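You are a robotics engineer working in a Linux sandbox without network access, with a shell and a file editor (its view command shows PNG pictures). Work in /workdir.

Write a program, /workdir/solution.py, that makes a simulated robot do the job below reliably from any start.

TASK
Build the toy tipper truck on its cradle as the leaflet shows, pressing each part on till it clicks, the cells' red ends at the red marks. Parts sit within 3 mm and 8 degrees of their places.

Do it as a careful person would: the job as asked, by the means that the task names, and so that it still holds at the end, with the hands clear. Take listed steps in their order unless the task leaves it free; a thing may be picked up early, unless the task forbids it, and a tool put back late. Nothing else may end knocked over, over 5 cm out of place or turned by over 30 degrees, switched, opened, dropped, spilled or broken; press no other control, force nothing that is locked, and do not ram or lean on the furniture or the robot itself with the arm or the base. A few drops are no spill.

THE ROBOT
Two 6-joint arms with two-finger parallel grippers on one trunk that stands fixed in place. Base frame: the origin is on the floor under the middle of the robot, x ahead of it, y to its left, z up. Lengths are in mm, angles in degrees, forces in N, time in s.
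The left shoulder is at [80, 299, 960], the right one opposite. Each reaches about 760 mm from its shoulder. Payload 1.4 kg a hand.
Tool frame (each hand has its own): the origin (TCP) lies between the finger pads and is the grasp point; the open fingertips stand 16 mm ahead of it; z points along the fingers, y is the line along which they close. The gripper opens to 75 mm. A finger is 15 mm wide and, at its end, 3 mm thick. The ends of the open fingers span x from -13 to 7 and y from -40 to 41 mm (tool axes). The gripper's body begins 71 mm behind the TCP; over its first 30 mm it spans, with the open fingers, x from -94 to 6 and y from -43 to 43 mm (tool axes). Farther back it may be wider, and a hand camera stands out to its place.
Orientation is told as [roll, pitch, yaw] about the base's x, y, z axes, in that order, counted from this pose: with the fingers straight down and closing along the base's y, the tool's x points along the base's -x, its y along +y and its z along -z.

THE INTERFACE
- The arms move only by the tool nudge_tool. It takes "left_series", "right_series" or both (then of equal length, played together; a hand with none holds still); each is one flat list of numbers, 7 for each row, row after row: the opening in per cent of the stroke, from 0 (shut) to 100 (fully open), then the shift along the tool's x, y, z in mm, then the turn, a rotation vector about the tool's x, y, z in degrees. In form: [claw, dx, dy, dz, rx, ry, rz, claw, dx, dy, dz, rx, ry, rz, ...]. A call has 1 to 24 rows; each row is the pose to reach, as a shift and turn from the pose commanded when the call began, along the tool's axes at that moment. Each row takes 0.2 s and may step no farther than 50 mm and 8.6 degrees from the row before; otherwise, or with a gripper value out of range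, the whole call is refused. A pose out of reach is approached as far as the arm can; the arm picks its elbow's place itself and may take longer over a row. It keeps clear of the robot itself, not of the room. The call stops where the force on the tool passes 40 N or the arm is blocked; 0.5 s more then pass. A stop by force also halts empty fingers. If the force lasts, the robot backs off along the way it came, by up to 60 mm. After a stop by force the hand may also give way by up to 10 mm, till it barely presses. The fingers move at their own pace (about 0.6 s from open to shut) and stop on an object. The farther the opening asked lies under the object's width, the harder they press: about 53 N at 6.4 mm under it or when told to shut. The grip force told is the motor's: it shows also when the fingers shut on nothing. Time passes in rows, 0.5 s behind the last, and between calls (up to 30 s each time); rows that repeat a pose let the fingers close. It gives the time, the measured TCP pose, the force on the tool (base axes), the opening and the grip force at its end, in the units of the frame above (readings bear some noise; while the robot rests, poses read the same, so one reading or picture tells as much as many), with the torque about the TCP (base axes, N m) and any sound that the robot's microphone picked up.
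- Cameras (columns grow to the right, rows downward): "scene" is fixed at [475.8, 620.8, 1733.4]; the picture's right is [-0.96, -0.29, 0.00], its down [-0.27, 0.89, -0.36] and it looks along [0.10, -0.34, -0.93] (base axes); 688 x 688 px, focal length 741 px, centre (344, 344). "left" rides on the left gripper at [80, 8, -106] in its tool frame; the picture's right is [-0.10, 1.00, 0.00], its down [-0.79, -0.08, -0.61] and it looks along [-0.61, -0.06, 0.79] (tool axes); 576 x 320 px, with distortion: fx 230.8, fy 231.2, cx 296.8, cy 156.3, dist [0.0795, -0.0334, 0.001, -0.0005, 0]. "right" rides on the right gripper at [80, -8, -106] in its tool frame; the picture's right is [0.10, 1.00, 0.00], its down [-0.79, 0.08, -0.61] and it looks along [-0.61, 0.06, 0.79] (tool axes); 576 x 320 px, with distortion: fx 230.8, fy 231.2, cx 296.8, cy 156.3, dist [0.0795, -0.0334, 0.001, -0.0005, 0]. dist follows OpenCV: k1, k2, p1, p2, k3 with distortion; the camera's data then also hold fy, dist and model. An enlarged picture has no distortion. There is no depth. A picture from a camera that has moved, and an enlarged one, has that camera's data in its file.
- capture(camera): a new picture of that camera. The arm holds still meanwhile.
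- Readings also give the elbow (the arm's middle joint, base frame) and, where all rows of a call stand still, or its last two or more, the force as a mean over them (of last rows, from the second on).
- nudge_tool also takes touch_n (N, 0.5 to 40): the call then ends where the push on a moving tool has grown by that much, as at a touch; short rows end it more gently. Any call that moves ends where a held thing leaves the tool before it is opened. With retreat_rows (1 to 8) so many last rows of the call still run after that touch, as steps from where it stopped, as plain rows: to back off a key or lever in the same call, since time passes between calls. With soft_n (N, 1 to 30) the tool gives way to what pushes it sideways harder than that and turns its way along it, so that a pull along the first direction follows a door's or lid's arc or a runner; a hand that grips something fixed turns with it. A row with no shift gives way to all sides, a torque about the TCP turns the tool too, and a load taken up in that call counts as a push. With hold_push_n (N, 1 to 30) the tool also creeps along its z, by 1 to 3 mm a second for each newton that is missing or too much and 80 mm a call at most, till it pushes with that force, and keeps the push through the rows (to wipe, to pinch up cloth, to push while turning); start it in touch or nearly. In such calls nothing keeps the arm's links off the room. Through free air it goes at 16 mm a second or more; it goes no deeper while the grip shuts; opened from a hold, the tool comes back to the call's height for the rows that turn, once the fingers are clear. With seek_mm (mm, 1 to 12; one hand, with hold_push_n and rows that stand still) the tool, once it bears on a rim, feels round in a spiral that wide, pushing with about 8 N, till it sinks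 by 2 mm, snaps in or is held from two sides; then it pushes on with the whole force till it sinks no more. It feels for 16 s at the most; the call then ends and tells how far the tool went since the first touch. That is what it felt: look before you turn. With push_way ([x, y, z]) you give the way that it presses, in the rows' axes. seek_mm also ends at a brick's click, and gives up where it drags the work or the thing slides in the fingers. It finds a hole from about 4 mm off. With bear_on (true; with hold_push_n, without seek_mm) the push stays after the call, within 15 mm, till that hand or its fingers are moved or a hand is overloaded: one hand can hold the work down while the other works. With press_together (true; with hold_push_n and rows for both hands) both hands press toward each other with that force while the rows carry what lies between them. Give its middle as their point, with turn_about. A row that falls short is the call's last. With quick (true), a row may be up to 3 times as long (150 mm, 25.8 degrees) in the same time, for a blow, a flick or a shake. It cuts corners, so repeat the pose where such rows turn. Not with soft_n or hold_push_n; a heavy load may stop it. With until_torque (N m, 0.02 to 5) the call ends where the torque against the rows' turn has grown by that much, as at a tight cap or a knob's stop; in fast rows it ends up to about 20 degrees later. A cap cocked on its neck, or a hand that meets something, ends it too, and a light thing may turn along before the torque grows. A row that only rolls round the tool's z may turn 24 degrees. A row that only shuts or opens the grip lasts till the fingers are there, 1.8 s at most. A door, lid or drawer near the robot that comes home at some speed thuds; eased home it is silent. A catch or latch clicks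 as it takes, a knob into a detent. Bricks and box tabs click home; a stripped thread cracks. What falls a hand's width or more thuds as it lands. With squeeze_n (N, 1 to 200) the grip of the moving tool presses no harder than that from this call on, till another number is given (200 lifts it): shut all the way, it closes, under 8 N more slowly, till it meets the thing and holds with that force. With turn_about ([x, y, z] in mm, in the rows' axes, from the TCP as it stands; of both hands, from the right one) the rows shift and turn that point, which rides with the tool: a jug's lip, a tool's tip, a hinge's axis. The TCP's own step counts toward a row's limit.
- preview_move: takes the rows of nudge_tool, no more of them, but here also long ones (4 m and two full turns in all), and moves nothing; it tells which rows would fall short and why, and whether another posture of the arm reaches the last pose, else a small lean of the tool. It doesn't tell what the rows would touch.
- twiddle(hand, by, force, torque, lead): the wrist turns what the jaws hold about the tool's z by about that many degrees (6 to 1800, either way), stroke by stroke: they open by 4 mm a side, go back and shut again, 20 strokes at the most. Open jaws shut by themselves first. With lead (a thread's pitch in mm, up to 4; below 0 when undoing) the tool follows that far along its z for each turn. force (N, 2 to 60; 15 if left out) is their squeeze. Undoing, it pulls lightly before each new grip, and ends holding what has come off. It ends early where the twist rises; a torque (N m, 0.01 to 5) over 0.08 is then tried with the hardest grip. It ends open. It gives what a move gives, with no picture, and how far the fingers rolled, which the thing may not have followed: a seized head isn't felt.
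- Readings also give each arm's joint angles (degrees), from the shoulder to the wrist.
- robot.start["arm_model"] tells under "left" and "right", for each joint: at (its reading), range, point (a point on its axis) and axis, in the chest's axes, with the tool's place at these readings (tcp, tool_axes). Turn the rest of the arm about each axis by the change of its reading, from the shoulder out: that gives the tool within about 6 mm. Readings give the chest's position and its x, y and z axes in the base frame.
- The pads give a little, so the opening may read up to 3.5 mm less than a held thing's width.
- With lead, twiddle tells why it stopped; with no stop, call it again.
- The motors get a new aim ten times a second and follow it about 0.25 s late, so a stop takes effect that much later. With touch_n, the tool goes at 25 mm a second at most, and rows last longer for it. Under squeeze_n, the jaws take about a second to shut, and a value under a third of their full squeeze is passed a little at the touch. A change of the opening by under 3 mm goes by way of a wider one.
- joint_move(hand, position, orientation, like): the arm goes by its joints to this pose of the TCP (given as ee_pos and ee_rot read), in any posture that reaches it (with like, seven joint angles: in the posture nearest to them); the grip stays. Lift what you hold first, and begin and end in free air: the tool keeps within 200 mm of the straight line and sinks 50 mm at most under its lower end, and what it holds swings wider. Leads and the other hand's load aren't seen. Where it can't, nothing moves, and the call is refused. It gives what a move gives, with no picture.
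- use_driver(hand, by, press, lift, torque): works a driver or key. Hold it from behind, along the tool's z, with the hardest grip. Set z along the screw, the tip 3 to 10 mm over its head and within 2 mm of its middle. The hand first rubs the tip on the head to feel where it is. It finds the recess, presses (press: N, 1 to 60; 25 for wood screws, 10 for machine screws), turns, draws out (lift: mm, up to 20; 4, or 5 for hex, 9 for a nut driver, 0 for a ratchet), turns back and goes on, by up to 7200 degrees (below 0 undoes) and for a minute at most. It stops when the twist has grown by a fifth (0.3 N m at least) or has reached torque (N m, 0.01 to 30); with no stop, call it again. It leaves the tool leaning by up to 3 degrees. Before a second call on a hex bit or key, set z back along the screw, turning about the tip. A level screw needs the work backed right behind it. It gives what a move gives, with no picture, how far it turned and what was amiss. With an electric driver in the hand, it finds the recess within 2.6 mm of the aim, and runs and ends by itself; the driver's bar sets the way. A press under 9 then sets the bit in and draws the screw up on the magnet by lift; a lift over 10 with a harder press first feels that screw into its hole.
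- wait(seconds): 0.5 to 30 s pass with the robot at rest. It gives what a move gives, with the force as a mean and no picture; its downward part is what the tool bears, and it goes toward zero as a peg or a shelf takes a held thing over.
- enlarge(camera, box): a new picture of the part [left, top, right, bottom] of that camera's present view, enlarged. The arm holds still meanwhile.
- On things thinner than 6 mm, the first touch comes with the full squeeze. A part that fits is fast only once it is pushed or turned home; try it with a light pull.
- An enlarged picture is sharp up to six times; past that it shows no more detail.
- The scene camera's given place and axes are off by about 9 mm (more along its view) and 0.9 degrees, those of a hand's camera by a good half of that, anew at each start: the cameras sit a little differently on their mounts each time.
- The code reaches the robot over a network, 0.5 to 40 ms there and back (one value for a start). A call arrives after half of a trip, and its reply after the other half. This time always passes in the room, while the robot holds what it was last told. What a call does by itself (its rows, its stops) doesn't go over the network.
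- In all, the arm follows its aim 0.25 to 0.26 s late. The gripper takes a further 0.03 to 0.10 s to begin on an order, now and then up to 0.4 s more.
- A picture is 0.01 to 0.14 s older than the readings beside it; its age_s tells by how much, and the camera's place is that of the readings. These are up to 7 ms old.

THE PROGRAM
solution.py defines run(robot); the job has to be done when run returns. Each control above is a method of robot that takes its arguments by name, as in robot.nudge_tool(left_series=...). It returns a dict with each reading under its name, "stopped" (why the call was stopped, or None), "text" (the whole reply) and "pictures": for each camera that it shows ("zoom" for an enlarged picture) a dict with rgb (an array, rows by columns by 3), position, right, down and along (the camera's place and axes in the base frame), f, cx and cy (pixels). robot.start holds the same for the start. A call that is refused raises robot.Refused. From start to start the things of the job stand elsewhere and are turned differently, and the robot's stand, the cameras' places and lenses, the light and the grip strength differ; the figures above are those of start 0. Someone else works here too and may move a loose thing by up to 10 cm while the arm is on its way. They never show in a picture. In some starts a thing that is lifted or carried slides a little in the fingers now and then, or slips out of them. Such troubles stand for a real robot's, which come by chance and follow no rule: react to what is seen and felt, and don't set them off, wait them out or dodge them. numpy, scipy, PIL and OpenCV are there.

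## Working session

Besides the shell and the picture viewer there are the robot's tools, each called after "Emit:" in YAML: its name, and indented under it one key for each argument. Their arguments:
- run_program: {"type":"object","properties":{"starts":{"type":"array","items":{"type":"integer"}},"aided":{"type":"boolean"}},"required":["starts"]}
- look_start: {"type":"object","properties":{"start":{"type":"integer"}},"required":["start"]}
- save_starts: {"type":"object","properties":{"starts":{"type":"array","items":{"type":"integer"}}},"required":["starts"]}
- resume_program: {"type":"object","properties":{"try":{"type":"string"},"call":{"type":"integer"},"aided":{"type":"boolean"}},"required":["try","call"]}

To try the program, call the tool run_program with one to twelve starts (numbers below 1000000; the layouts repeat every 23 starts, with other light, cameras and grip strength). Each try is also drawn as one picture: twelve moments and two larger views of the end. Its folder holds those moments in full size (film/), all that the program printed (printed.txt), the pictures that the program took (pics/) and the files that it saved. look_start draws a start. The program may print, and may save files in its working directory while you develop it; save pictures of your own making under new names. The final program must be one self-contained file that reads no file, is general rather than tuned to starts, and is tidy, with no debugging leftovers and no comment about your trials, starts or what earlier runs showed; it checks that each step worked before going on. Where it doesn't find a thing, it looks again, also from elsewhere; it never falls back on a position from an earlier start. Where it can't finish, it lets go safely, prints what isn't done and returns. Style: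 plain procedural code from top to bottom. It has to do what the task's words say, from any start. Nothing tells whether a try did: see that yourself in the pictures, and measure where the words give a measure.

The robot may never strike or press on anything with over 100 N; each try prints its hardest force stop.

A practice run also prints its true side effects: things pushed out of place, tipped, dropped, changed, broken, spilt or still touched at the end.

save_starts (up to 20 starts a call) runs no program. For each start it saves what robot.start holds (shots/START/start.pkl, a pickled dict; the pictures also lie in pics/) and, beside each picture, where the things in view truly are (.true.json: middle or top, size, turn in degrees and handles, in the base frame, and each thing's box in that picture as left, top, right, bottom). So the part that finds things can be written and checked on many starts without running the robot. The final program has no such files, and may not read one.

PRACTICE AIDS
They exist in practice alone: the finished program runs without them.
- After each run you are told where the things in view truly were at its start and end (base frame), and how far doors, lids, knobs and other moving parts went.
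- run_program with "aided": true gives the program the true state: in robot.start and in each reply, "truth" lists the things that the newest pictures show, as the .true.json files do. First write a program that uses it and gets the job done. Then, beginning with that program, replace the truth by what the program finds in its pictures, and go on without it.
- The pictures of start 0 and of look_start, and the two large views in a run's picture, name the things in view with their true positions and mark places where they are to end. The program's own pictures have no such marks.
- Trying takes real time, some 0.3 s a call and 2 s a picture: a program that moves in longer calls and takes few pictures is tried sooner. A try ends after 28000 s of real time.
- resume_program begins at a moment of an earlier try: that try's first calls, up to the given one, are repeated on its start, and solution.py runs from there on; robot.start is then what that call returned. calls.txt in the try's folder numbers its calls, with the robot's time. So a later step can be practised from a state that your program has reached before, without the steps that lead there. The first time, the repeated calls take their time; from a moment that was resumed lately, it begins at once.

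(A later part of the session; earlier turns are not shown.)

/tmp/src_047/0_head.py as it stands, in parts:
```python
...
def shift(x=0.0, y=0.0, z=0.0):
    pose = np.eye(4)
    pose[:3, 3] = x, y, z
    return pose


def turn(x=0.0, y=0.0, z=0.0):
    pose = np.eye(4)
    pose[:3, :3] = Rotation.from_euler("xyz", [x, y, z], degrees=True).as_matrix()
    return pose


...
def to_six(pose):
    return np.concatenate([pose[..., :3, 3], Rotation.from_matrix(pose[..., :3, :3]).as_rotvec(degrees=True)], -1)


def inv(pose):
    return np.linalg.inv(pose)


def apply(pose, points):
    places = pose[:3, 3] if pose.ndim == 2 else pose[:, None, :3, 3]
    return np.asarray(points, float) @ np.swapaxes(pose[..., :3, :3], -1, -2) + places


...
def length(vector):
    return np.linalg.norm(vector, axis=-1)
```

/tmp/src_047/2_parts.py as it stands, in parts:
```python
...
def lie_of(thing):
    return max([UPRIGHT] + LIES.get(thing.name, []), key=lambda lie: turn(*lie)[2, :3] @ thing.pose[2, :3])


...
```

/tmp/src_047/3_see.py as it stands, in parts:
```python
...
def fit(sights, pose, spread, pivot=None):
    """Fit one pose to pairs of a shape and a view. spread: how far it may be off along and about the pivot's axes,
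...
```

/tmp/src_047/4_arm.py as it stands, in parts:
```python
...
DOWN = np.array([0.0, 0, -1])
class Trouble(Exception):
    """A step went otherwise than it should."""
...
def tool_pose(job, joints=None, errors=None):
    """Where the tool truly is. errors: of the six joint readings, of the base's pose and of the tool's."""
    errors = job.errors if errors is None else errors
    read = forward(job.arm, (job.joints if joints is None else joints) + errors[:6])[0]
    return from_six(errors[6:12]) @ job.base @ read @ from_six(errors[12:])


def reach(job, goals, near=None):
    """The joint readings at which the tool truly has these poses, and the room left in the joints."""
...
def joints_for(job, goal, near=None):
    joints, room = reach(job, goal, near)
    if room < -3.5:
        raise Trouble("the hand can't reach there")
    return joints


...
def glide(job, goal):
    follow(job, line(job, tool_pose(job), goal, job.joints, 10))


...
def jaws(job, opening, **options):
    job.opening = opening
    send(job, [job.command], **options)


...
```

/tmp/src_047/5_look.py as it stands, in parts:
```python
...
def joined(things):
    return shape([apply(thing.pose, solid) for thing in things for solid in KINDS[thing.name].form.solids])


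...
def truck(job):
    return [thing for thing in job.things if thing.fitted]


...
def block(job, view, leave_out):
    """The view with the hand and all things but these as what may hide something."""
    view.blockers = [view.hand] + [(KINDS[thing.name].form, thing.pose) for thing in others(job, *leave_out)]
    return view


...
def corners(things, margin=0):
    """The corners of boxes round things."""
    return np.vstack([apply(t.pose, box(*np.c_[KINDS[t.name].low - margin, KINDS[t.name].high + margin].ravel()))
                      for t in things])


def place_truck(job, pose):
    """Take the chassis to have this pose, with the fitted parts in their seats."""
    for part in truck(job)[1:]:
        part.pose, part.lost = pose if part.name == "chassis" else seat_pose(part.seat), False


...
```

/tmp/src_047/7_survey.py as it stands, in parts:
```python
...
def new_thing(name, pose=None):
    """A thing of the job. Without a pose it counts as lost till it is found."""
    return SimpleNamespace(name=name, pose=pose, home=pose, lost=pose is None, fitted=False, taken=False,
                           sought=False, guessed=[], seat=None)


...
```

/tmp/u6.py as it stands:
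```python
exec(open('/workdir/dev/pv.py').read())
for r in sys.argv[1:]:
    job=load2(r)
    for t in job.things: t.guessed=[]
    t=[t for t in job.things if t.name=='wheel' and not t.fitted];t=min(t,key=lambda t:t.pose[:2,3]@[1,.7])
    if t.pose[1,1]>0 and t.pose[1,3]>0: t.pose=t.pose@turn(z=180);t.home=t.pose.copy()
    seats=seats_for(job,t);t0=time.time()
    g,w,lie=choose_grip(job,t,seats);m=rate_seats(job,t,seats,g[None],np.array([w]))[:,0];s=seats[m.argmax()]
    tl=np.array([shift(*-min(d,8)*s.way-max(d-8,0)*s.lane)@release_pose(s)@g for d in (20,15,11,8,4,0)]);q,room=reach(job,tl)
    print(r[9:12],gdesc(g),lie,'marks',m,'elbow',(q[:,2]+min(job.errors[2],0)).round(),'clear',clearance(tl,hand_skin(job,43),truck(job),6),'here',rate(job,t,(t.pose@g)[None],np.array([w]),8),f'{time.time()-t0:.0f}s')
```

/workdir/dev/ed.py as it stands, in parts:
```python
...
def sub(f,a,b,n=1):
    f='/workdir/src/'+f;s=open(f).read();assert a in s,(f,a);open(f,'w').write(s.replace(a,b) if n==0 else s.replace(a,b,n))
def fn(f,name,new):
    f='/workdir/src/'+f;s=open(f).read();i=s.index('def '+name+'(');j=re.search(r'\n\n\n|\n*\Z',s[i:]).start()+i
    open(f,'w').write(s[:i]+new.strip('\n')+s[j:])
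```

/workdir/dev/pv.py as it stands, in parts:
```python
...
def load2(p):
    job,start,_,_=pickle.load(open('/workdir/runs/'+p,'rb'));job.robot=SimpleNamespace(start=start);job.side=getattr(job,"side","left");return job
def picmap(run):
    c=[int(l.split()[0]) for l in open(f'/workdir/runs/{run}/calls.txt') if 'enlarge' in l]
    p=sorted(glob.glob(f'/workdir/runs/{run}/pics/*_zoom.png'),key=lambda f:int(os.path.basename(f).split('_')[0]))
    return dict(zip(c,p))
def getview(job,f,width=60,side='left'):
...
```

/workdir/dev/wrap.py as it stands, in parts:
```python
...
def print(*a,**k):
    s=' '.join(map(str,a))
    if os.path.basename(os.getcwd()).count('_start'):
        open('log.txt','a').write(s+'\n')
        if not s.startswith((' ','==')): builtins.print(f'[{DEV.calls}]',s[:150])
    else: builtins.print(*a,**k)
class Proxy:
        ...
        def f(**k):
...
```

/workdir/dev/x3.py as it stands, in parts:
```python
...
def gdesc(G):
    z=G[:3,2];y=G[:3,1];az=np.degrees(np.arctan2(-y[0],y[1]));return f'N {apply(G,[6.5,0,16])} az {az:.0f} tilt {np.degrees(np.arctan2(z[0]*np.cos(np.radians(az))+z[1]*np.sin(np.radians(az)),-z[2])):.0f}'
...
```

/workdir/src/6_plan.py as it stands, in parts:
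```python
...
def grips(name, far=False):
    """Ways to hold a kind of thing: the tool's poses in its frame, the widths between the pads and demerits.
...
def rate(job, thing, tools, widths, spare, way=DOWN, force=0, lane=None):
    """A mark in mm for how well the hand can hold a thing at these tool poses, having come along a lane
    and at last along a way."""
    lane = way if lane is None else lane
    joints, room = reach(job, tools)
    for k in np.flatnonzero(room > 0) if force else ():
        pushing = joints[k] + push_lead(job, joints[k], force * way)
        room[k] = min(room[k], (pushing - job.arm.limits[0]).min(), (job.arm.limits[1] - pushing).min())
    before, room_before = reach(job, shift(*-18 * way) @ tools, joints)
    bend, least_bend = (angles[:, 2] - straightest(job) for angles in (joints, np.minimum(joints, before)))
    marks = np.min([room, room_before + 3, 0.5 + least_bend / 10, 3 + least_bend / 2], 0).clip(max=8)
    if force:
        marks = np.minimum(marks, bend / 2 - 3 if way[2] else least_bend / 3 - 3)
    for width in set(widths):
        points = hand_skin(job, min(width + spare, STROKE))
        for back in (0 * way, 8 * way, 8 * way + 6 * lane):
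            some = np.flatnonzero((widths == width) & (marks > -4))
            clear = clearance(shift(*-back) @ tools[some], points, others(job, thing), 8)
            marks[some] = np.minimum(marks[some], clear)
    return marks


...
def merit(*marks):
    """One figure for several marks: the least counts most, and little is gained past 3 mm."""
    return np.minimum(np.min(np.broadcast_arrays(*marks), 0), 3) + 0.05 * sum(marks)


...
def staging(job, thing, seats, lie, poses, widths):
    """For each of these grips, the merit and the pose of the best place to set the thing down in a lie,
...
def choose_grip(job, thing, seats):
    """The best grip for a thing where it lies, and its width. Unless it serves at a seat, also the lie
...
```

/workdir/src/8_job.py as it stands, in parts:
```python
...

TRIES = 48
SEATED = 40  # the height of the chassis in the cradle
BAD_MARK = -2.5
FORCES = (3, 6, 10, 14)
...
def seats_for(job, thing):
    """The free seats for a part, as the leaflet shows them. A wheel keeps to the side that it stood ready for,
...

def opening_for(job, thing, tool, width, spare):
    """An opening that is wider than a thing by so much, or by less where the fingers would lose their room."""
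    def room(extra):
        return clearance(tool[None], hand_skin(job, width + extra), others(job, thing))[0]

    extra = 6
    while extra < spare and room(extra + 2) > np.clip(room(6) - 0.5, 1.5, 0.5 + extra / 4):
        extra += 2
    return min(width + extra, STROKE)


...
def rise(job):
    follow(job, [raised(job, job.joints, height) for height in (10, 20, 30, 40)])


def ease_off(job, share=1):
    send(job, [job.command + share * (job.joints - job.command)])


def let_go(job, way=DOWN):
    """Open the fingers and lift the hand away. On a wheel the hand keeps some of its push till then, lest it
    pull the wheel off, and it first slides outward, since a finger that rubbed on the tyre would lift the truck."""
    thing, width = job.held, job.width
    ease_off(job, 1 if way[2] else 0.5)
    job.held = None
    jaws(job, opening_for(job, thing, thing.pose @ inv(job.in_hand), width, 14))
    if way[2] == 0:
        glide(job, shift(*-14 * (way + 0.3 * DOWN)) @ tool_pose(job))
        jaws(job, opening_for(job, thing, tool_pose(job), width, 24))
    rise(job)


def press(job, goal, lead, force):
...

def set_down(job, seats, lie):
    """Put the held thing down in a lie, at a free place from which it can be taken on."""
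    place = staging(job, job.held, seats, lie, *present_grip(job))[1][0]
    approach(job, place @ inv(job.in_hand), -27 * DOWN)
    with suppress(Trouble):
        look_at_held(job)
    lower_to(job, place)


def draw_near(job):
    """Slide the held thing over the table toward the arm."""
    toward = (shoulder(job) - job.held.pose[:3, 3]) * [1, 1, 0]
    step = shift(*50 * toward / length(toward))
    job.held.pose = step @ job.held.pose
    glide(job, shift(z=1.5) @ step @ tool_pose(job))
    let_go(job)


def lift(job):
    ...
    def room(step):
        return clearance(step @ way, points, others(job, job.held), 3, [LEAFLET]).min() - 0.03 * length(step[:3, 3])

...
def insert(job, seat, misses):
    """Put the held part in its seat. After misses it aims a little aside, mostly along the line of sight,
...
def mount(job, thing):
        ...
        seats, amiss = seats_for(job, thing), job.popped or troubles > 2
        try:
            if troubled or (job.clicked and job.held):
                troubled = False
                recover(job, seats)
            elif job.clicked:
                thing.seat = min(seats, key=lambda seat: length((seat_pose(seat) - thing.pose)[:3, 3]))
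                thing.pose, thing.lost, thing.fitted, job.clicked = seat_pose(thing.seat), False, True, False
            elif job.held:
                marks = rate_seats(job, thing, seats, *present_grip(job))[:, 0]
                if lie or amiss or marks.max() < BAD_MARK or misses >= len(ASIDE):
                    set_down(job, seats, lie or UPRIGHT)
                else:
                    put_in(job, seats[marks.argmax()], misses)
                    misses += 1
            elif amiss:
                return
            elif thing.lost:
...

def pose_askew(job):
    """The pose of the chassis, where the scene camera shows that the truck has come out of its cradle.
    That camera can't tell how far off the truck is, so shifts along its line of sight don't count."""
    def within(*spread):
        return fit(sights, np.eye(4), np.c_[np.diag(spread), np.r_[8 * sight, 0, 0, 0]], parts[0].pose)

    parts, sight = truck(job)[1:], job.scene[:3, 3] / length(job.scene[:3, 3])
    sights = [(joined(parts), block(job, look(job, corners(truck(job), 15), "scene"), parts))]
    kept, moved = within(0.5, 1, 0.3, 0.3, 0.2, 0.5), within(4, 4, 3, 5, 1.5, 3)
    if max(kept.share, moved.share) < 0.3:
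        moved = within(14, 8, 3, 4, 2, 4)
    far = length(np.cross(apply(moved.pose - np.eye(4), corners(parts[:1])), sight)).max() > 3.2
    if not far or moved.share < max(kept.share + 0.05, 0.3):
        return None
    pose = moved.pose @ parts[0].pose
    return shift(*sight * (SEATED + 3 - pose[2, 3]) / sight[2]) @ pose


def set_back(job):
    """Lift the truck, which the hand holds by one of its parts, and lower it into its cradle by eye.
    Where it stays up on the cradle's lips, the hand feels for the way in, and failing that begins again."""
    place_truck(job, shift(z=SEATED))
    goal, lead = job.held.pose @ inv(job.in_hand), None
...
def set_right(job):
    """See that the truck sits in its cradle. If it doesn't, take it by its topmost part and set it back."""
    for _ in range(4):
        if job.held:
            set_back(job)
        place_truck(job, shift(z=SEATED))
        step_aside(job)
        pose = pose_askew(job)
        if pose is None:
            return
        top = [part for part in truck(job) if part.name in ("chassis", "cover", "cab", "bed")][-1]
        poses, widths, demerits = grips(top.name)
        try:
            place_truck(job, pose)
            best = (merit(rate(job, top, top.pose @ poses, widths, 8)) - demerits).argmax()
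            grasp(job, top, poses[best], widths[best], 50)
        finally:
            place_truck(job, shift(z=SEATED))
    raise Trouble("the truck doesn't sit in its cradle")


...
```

```bash
cd /workdir; cat > /tmp/e2.py <<'EOF'
import sys; sys.path.insert(0,'/workdir/dev')
from ed import *
sub('6_plan.py','bend / 2 - 3 if way[2] else least_bend / 3 - 3','bend / 2 - 3 if lane[2] == way[2] else least_bend / 3 - 3')
sub('8_job.py','def opening_for(job, thing, tool, width, spare):','def opening_for(job, thing, tool, width, spare, least=6):')
sub('8_job.py','''    extra = 6
    while extra < spare and room(extra + 2) > np.clip(room(6) - 0.5''','''    extra = least
    while extra < spare and room(extra + 2) > np.clip(room(least) - 0.5''')
fn('8_job.py','let_go','''def let_go(job, way=DOWN):
    """Open the fingers and lift the hand away. On a wheel the hand keeps some of its push till then, lest it
    pull the wheel off. The fingers open wider than the wheel and the truck's end together, and first slide
    outward, since a finger that rubbed on the tyre would lift the truck."""
    thing, width, least = job.held, job.width, 6 if way[2] else 11
    ease_off(job, 1 if way[2] else 0.75)
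    job.held = None
    jaws(job, opening_for(job, thing, thing.pose @ inv(job.in_hand), width, 14, least))
    if way[2] == 0:
        glide(job, shift(*-14 * (way + 0.3 * DOWN)) @ tool_pose(job))
        jaws(job, opening_for(job, thing, tool_pose(job), width, 24, least))
    rise(job)
''')
fn('8_job.py','set_down','''def set_down(job, seats, lie):
    """Put the held thing down at a free place from which it can be taken on. Where the hand can't turn it
    fully into that lie, it is let go leaning a little, or else as it hangs."""
    thing = job.held
    for aim, lean in product((lie, lie_of(thing)), (0, -8, 8, -16, 16)):
        leaning = inv(job.in_hand) @ shift(z=8) @ turn(y=lean) @ shift(z=-8) @ job.in_hand
        grip = leaning @ inv(job.in_hand)
        place = staging(job, thing, seats, aim, grip[None], np.array([job.held_width]))[1][0]
        if reach(job, place @ grip)[1] > -3:
            break
    goal = shift(z=corners([new_thing(thing.name, place)])[:, 2].min()
                 - corners([new_thing(thing.name, place @ leaning)])[:, 2].min()) @ place @ leaning
    approach(job, goal @ inv(job.in_hand), -27 * DOWN)
    with suppress(Trouble):
        look_at_held(job)
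    lower_to(job, goal)
    thing.pose = place.copy()
''')
fn('8_job.py','pose_askew','''def pose_askew(job):
    """The pose of the chassis, where the scene camera shows that the truck has come out of its cradle.
    That camera can't tell how far off the truck is, so shifts along its line of sight don't count."""
    def within(spread, guess=np.eye(4)):
        axes = np.c_[np.diag(spread), np.r_[8 * sight, 0, 0, 0]]
        return fit(sights, seated @ guess @ inv(seated), axes, seated @ guess)

    parts, sight = truck(job)[1:], job.scene[:3, 3] / length(job.scene[:3, 3])
    seated, sights = parts[0].pose, [(joined(parts), block(job, look(job, corners(truck(job), 25), "scene"), parts))]
    kept, moved = within((0.5, 1, 0.3, 0.3, 0.2, 0.5)), within((4, 4, 3, 5, 1.5, 3))
    for yaw, y in product((0, -10, 10, -22, 22), (0, -14, 14)):
        if max(kept.share, moved.share) < 0.35:
            other = within((14, 7, 3, 6, 2, 4), shift(0, y, 4) @ turn(z=yaw))
            moved = max(moved, other, key=lambda result: result.share)
    if max(kept.share, moved.share) < 0.21:
        raise Trouble("the truck doesn't show on its cradle")
    far = length(np.cross(apply(moved.pose - np.eye(4), corners(parts[:1])), sight)).max() > 3.2
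    if not far or moved.share < max(kept.share + 0.05, 0.3):
        return None
    pose = moved.pose @ seated
    return shift(*sight * (SEATED + 3 - pose[2, 3]) / sight[2]) @ pose
''')
sub('8_job.py','''        poses, widths, demerits = grips(top.name)
        try:
            place_truck(job, pose)
            best = (merit(rate(job, top, top.pose @ poses, widths, 8)) - demerits).argmax()''','''        poses, widths, demerits = grips(top.name)
        seated = rate(job, top, top.pose @ poses, widths, 8)
        try:
            place_truck(job, pose)
            best = (merit(rate(job, top, top.pose @ poses, widths, 8), seated) - demerits).argmax()''')
EOF
python3 /tmp/e2.py; sed -i 's/corners(truck(job), 25), "scene"), parts))\]/corners(truck(job), 15), "scene"), parts))]/' src/8_job.py; python3 build.py dev/x3.py dev/r.py; cat > /tmp/t1.py <<'EOF'
exec(open('/workdir/dev/pv.py').read())
job=load2('047_start205/ck_seek269.pkl')
t=[t for t in job.things if t.name=='cab'][0]
seats=seats_for(job,t);t0=time.time()
g,w,lie=choose_grip(job,t,seats);print(gdesc(t.pose@g),lie)
job.joints=joints_for(job,shift(z=25)@t.pose@g);job.held=t;job.held_width=job.width=51
def approach(job,goal,off): print('approach',gdesc(goal),reach(job,goal))
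def look_at_held(job): pass
def lower_to(job,p): print('lower',to_six(p),corners([new_thing('cab',p)])[:,2].min())
for e in (0,-9,9,-18,18):
    job.in_hand=shift(z=8)@turn(y=e)@shift(z=-8)@inv(g);t.pose=tool_pose(job)@job.in_hand
    t0=time.time();set_down(job,seats,lie);print(e,to_six(t.pose),time.time()-t0)
run_='047_start203'
job=load2(run_+'/'+sorted(f for f in os.listdir('/workdir/runs/'+run_) if f.startswith('ck_wheel'))[-1]);P=picmap(run_)
place_truck(job,shift(z=40))
for c in (468,517,591):
    k=max(x for x in P if x<=c)
    def look(job,pts,cam=None): return block(job,getview(job,P[k]),[])
    t0=time.time()
    try: r=pose_askew(job);print(c,k,None if r is None else to_six(r),time.time()-t0)
    except Trouble as e: print(c,k,e,time.time()-t0)
EOF
python3 /tmp/t1.py 2>&1 | tail -40 & python3 /tmp/u6.py 047_start211/ck_wheel1.pkl 046_start121/ck_wheel1.pkl 046_start120/ck_wheel3.pkl 046_start121/ck_wheel3.pkl 046_start127/ck_wheel3.pkl 047_start211/ck_wheel2.pkl; wait
```

```text
211 N [ 0.  -5.5 -4. ] az -90 tilt 58 yz 0.00 None marks [-0.2 -0.8 -0.8] elbow [43. 46. 49. 50. 52. 54.] clear [ 2.1  0.7  1.5  1.8  0.5 -0.1] here [8.] 1s
121 N [ 0.  -5.5 -4. ] az -90 tilt 52 yz 0.00 None marks [ 1.   0.7 -0.2] elbow [44. 47. 49. 50. 52. 54.] clear [6.  3.4 1.4 2.1 2.6 1. ] here [8.] 1s
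120 N [ 0. -3. -5.] az -90 tilt 28 yz 0.00 None marks [1.6 1.6 1.9] elbow [52. 55. 57. 58. 60. 62.] clear [6.  6.  6.  6.  5.6 1.8] here [6.5] 1s
121 N [ 0. -3. -5.] az -90 tilt 28 yz 0.00 None marks [0.1 0.6 1.1] elbow [36. 40. 44. 46. 49. 51.] clear [6.  6.  6.  6.  5.6 1.8] here [6.] 1s
127 N [ 0. -3. -5.] az -90 tilt 28 yz 0.00 None marks [0.1 0.7 1.1] elbow [36. 41. 44. 46. 49. 51.] clear [6.  6.  6.  6.  5.7 1.8] here [6.] 1s
211 N [-0. -4. -5.] az 90 tilt 36 yz 0.00 None marks [1.9 2.9 1.7] elbow [76. 74. 73. 72. 71. 69.] clear [6.  6.  6.  6.  6.  4.1] here [8.] 0s
N [  40.5 -103.9   21.9] az 43 tilt 48 yz 0.00 (0, 0)
approach N [  66.8 -189.8   35.3] az -132 tilt -51 yz 0.00 (array([-21.5,  54.7,  97.5,  48.1,  43.3,  61.9]), array(32.7))
lower [  67.3 -189.4    0.    -0.     0.    48. ] -4.930380657631324e-31
0 [  67.3 -189.4    0.     0.     0.    48. ] 0.3038041591644287
approach N [  66.8 -189.8   39.9] az -132 tilt -52 yz 0.00 (array([-21.7,  54.7,  97.1,  49.5,  42.5,  61.1]), array(31.9))
lower [  63.9 -193.1    3.2   -3.4    7.5   47.9] 0.0
-9 [  67.3 -189.4    0.     0.     0.    48. ] 0.5877113342285156
approach N [  66.7 -189.9   33.6] az -144 tilt -42 yz -0.00 (array([-17.6,  55. ,  88.8,  56.9,  54. ,  56. ]), array(30.8))
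lower [  67.3 -189.4    0.     0.    -0.    36. ] 0.0
9 [  67.3 -189.4    0.     0.     0.    36. ] 0.28668713569641113
approach N [  66.8 -189.8   43.7] az -132 tilt -53 yz -0.00 (array([-21.9,  54.9,  96.6,  50.7,  41.7,  60.3]), array(31.1))
lower [  60.5 -196.9    6.4   -6.7   15.1   47.7] -8.881784197001252e-16
-18 [  67.3 -189.4    0.     0.     0.    48. ] 1.1811392307281494
approach N [  67.7 -189.2   32.1] az 36 tilt -33 yz -0.00 (array([ 28.3,  45. , 101.4,  43.7, 121.2, -67.4]), array(44.))
lower [  66.7 -189.8    0.     0.     0.  -144. ] 0.0
18 [  66.7 -189.8    0.    -0.    -0.  -144. ] 0.3027153015136719
468 468 [  7.1   9.9  43.   11.4  -1.8 -18.8] 4.5535125732421875
517 517 [-16.7  18.9  43.   -3.8  -1.7   1.9] 2.3739795684814453
591 591 [ 10.   12.6  43.   10.4  -0.4 -24.9] 2.347073793411255
```

```bash
cd /workdir; cat /tmp/ws.py; for r in runs/04[456]_start*; do echo "$(basename $r) $(tail -1 $r/calls.txt | cut -c1-50) | $(tail -1 $r/printed.txt | cut -c1-50)"; done; cat dev/f2.py
```

```text
import glob,re,sys
for f in sorted(glob.glob('/workdir/runs/%s_start*/log.txt'%sys.argv[1])):
    out=[];cur='';on=False
    for l in open(f):
        if l.startswith('== CK') and 'seek' not in l and 'stuck' not in l:
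            out.append(l.split()[2][:3]+':'+cur);cur=''
        elif l.startswith(' offer'): cur+='o'
        elif l.startswith(' poke'): cur+='p'
        elif l.startswith(' squeeze_on'): cur+='q'
        elif l.startswith(' set_down'): cur+='d'
        elif l.startswith('  SEEK'): cur+='S'
        elif 'heard' in l and 'pop' in l: cur+='!'
        elif 'stopped' in l: cur+='#'
        elif not l.startswith((' ','==')): cur+='t'
    print(f.split('/')[-2],' '.join(out[1:]),cur)
044_start16 466 626.0 s joint_move | [467] Not fitted: axle, gearbox, cell, cell, cover
044_start18 614 907.7 s joint_move | [614] The truck is built.
044_start20 662 1000.0 s joint_move | [662] The truck is built.
044_start21 621 920.5 s joint_move | [621] The truck is built.
044_start57 720 1107.1 s joint_move | [720] The truck is built.
044_start59 659 1046.0 s joint_move | [659] The truck is built.
044_start61 719 1100.8 s joint_move | [719] The truck is built.
044_start69 772 1216.5 s joint_move | [773] Not fitted: wheel, wheel, cab, bed, beacon
044_start70 664 1041.3 s joint_move | [664] The truck is built.
044_start72 636 950.7 s joint_move | [636] The truck is built.
044_start73 521 770.3 s joint_move | [521] Not fitted: gearbox, cell, cell, cover, whee
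044_start74 704 1057.5 s joint_move | [704] The truck is built.
045_start119 794 1187.0 s joint_move | [795] Not fitted: wheel, wheel, wheel, cab, bed, b
045_start76 702 987.1 s joint_move | [702] The truck is built.
045_start78 741 1096.8 s joint_move | [741] The truck is built.
045_start80 806 1180.5 s joint_move | [806] The truck is built.
045_start83 780 1158.5 s joint_move | [780] The truck is built.
045_start85 847 1268.2 s joint_move | [847] The truck is built.
045_start86 671 990.9 s joint_move | [671] The truck is built.
045_start88 692 1018.7 s joint_move | [692] The truck is built.
045_start91 1037 1580.7 s joint_move | [1037] Not fitted: beacon
045_start92 857 1308.0 s joint_move | [857] Not fitted: wheel, cab, bed, beacon
045_start94 665 944.4 s joint_move | [665] The truck is built.
045_start96 1011 1600.8 s joint_move | [1011] Not fitted: axle, wheel, wheel, wheel, cab,
046_start120 711 1036.1 s joint_move | [711] The truck is built.
046_start121 777 1141.4 s joint_move | [777] The truck is built.
046_start122 488 733.4 s joint_move | [488] Not fitted: cell, cover, wheel, wheel, wheel
046_start123 641 1031.5 s joint_move | [641] Not fitted: wheel, wheel, wheel, wheel, cab,
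046_start124 731 1094.5 s joint_move | [731] The truck is built.
046_start125 692 998.1 s joint_move | [692] The truck is built.
046_start126 705 1020.8 s joint_move | [705] The truck is built.
046_start127 708 1057.9 s joint_move | [708] The truck is built.
046_start138 737 1053.0 s joint_move | [737] The truck is built.
046_start142 1125 2073.2 s joint_move | [1126] Not fitted: wheel, wheel, wheel, cab, bed, 
046_start165 1303 1950.0 s joint_move | [1303] Not fitted: wheel, wheel, wheel, wheel, cab
046_start188 966 1795.6 s joint_move | [967] Not fitted: wheel, wheel, wheel, cab, bed, b
import traceback
START=int(os.path.basename(os.getcwd()).split('_start')[-1]) if '_start' in os.getcwd() else -1
PLAN=PLANS.get(START,{})
DEV.rng=np.random.default_rng(START%1000+7*SEED)
def force_askew(job):
    top=[p for p in truck(job) if p.name in ("chassis","cover","cab","bed")][-1]
    poses,widths,demerits=grips(top.name);best=(merit(rate(job,top,top.pose@poses,widths,8))-demerits).argmax()
    grasp(job,top,poses[best],widths[best],50)
    d=DEV.rng.uniform((4,-3,-3),(6,3,3))*[DEV.rng.choice([-1,1]),1,1]
    t=tool_pose(job);up=shift(z=10)@t;glide(job,up);glide(job,shift(d[0],d[1])@turn(z=d[2])@up);glide(job,shift(d[0],d[1],3)@turn(z=d[2])@t)
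    print('FORCED ASKEW',d);job.held=None;jaws(job,STROKE);rise(job);place_truck(job,shift(z=SEATED))
def force_pull(job,name):
    t=[p for p in truck(job) if p.name==name][0];s=t.seat
    poses,widths,demerits=grips(name);best=(merit(rate(job,t,t.pose@poses,widths,8))-demerits).argmax()
    keep=t.pose.copy();grasp(job,t,poses[best],widths[best],50)
    glide(job,shift(*-30*s.way)@tool_pose(job));print('FORCED PULL popped',job.popped);job.held=None;jaws(job,STROKE);rise(job);t.pose=keep
_m2=mount
def mount(job,t):
    if DEV.calls>PLAN.get('cap',1500): raise Trouble('total cap')
    DEV.cap=DEV.calls+PLAN.get('each',400)
    try: _m2(job,t)
    except TimeoutError: raise Trouble('part cap')
    except Trouble: raise
    except Exception: print(' '+traceback.format_exc());raise Trouble('crash')
    finally: DEV.cap=1e9
    key=t.name+str(sum(o.fitted and o.name==t.name for o in job.things))
    act=PLAN.pop(key,None) if t.fitted else None
    try:
        if act=='askew': force_askew(job)
        elif act=='stop': raise Trouble('planned stop')
        elif act: force_pull(job,act)
    except Trouble as e:
        if act=='stop': raise
        print('FORCE FAILED',e);job.held=None;recover(job,[])
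_cg=choose_grip
def choose_grip(job,t,seats):
    try: return _cg(job,t,seats)
    except Trouble:
        checkpoint(job,f'stuck{DEV.calls}');t.stuck=getattr(t,'stuck',0)+1
        if t.stuck>3: raise TimeoutError('stuck')
        raise
```

```bash
cd /workdir; cat > /tmp/e3.py <<'EOF'
import sys; sys.path.insert(0,'/workdir/dev')
from ed import *
sub('8_job.py','TRIES = 48\n','TRIES = 48\nPATIENCE = 1800  # s, after which the job is given up\n')
sub('8_job.py','''            elif job.held:
                marks = rate_seats''','''            elif job.reply["clock"] > PATIENCE:
                break
            elif job.held:
                marks = rate_seats''')
EOF
python3 /tmp/e3.py; python3 build.py dev/x3.py dev/r.py "PATIENCE=1500"; awk 'length>120' src/*.py; rm -rf /tmp/src_048; cp -r src /tmp/src_048; tail -3 solution.py; python3 -c "import solution"
```

```text
def run(robot): _run(Proxy(robot))

PATIENCE=1500
```

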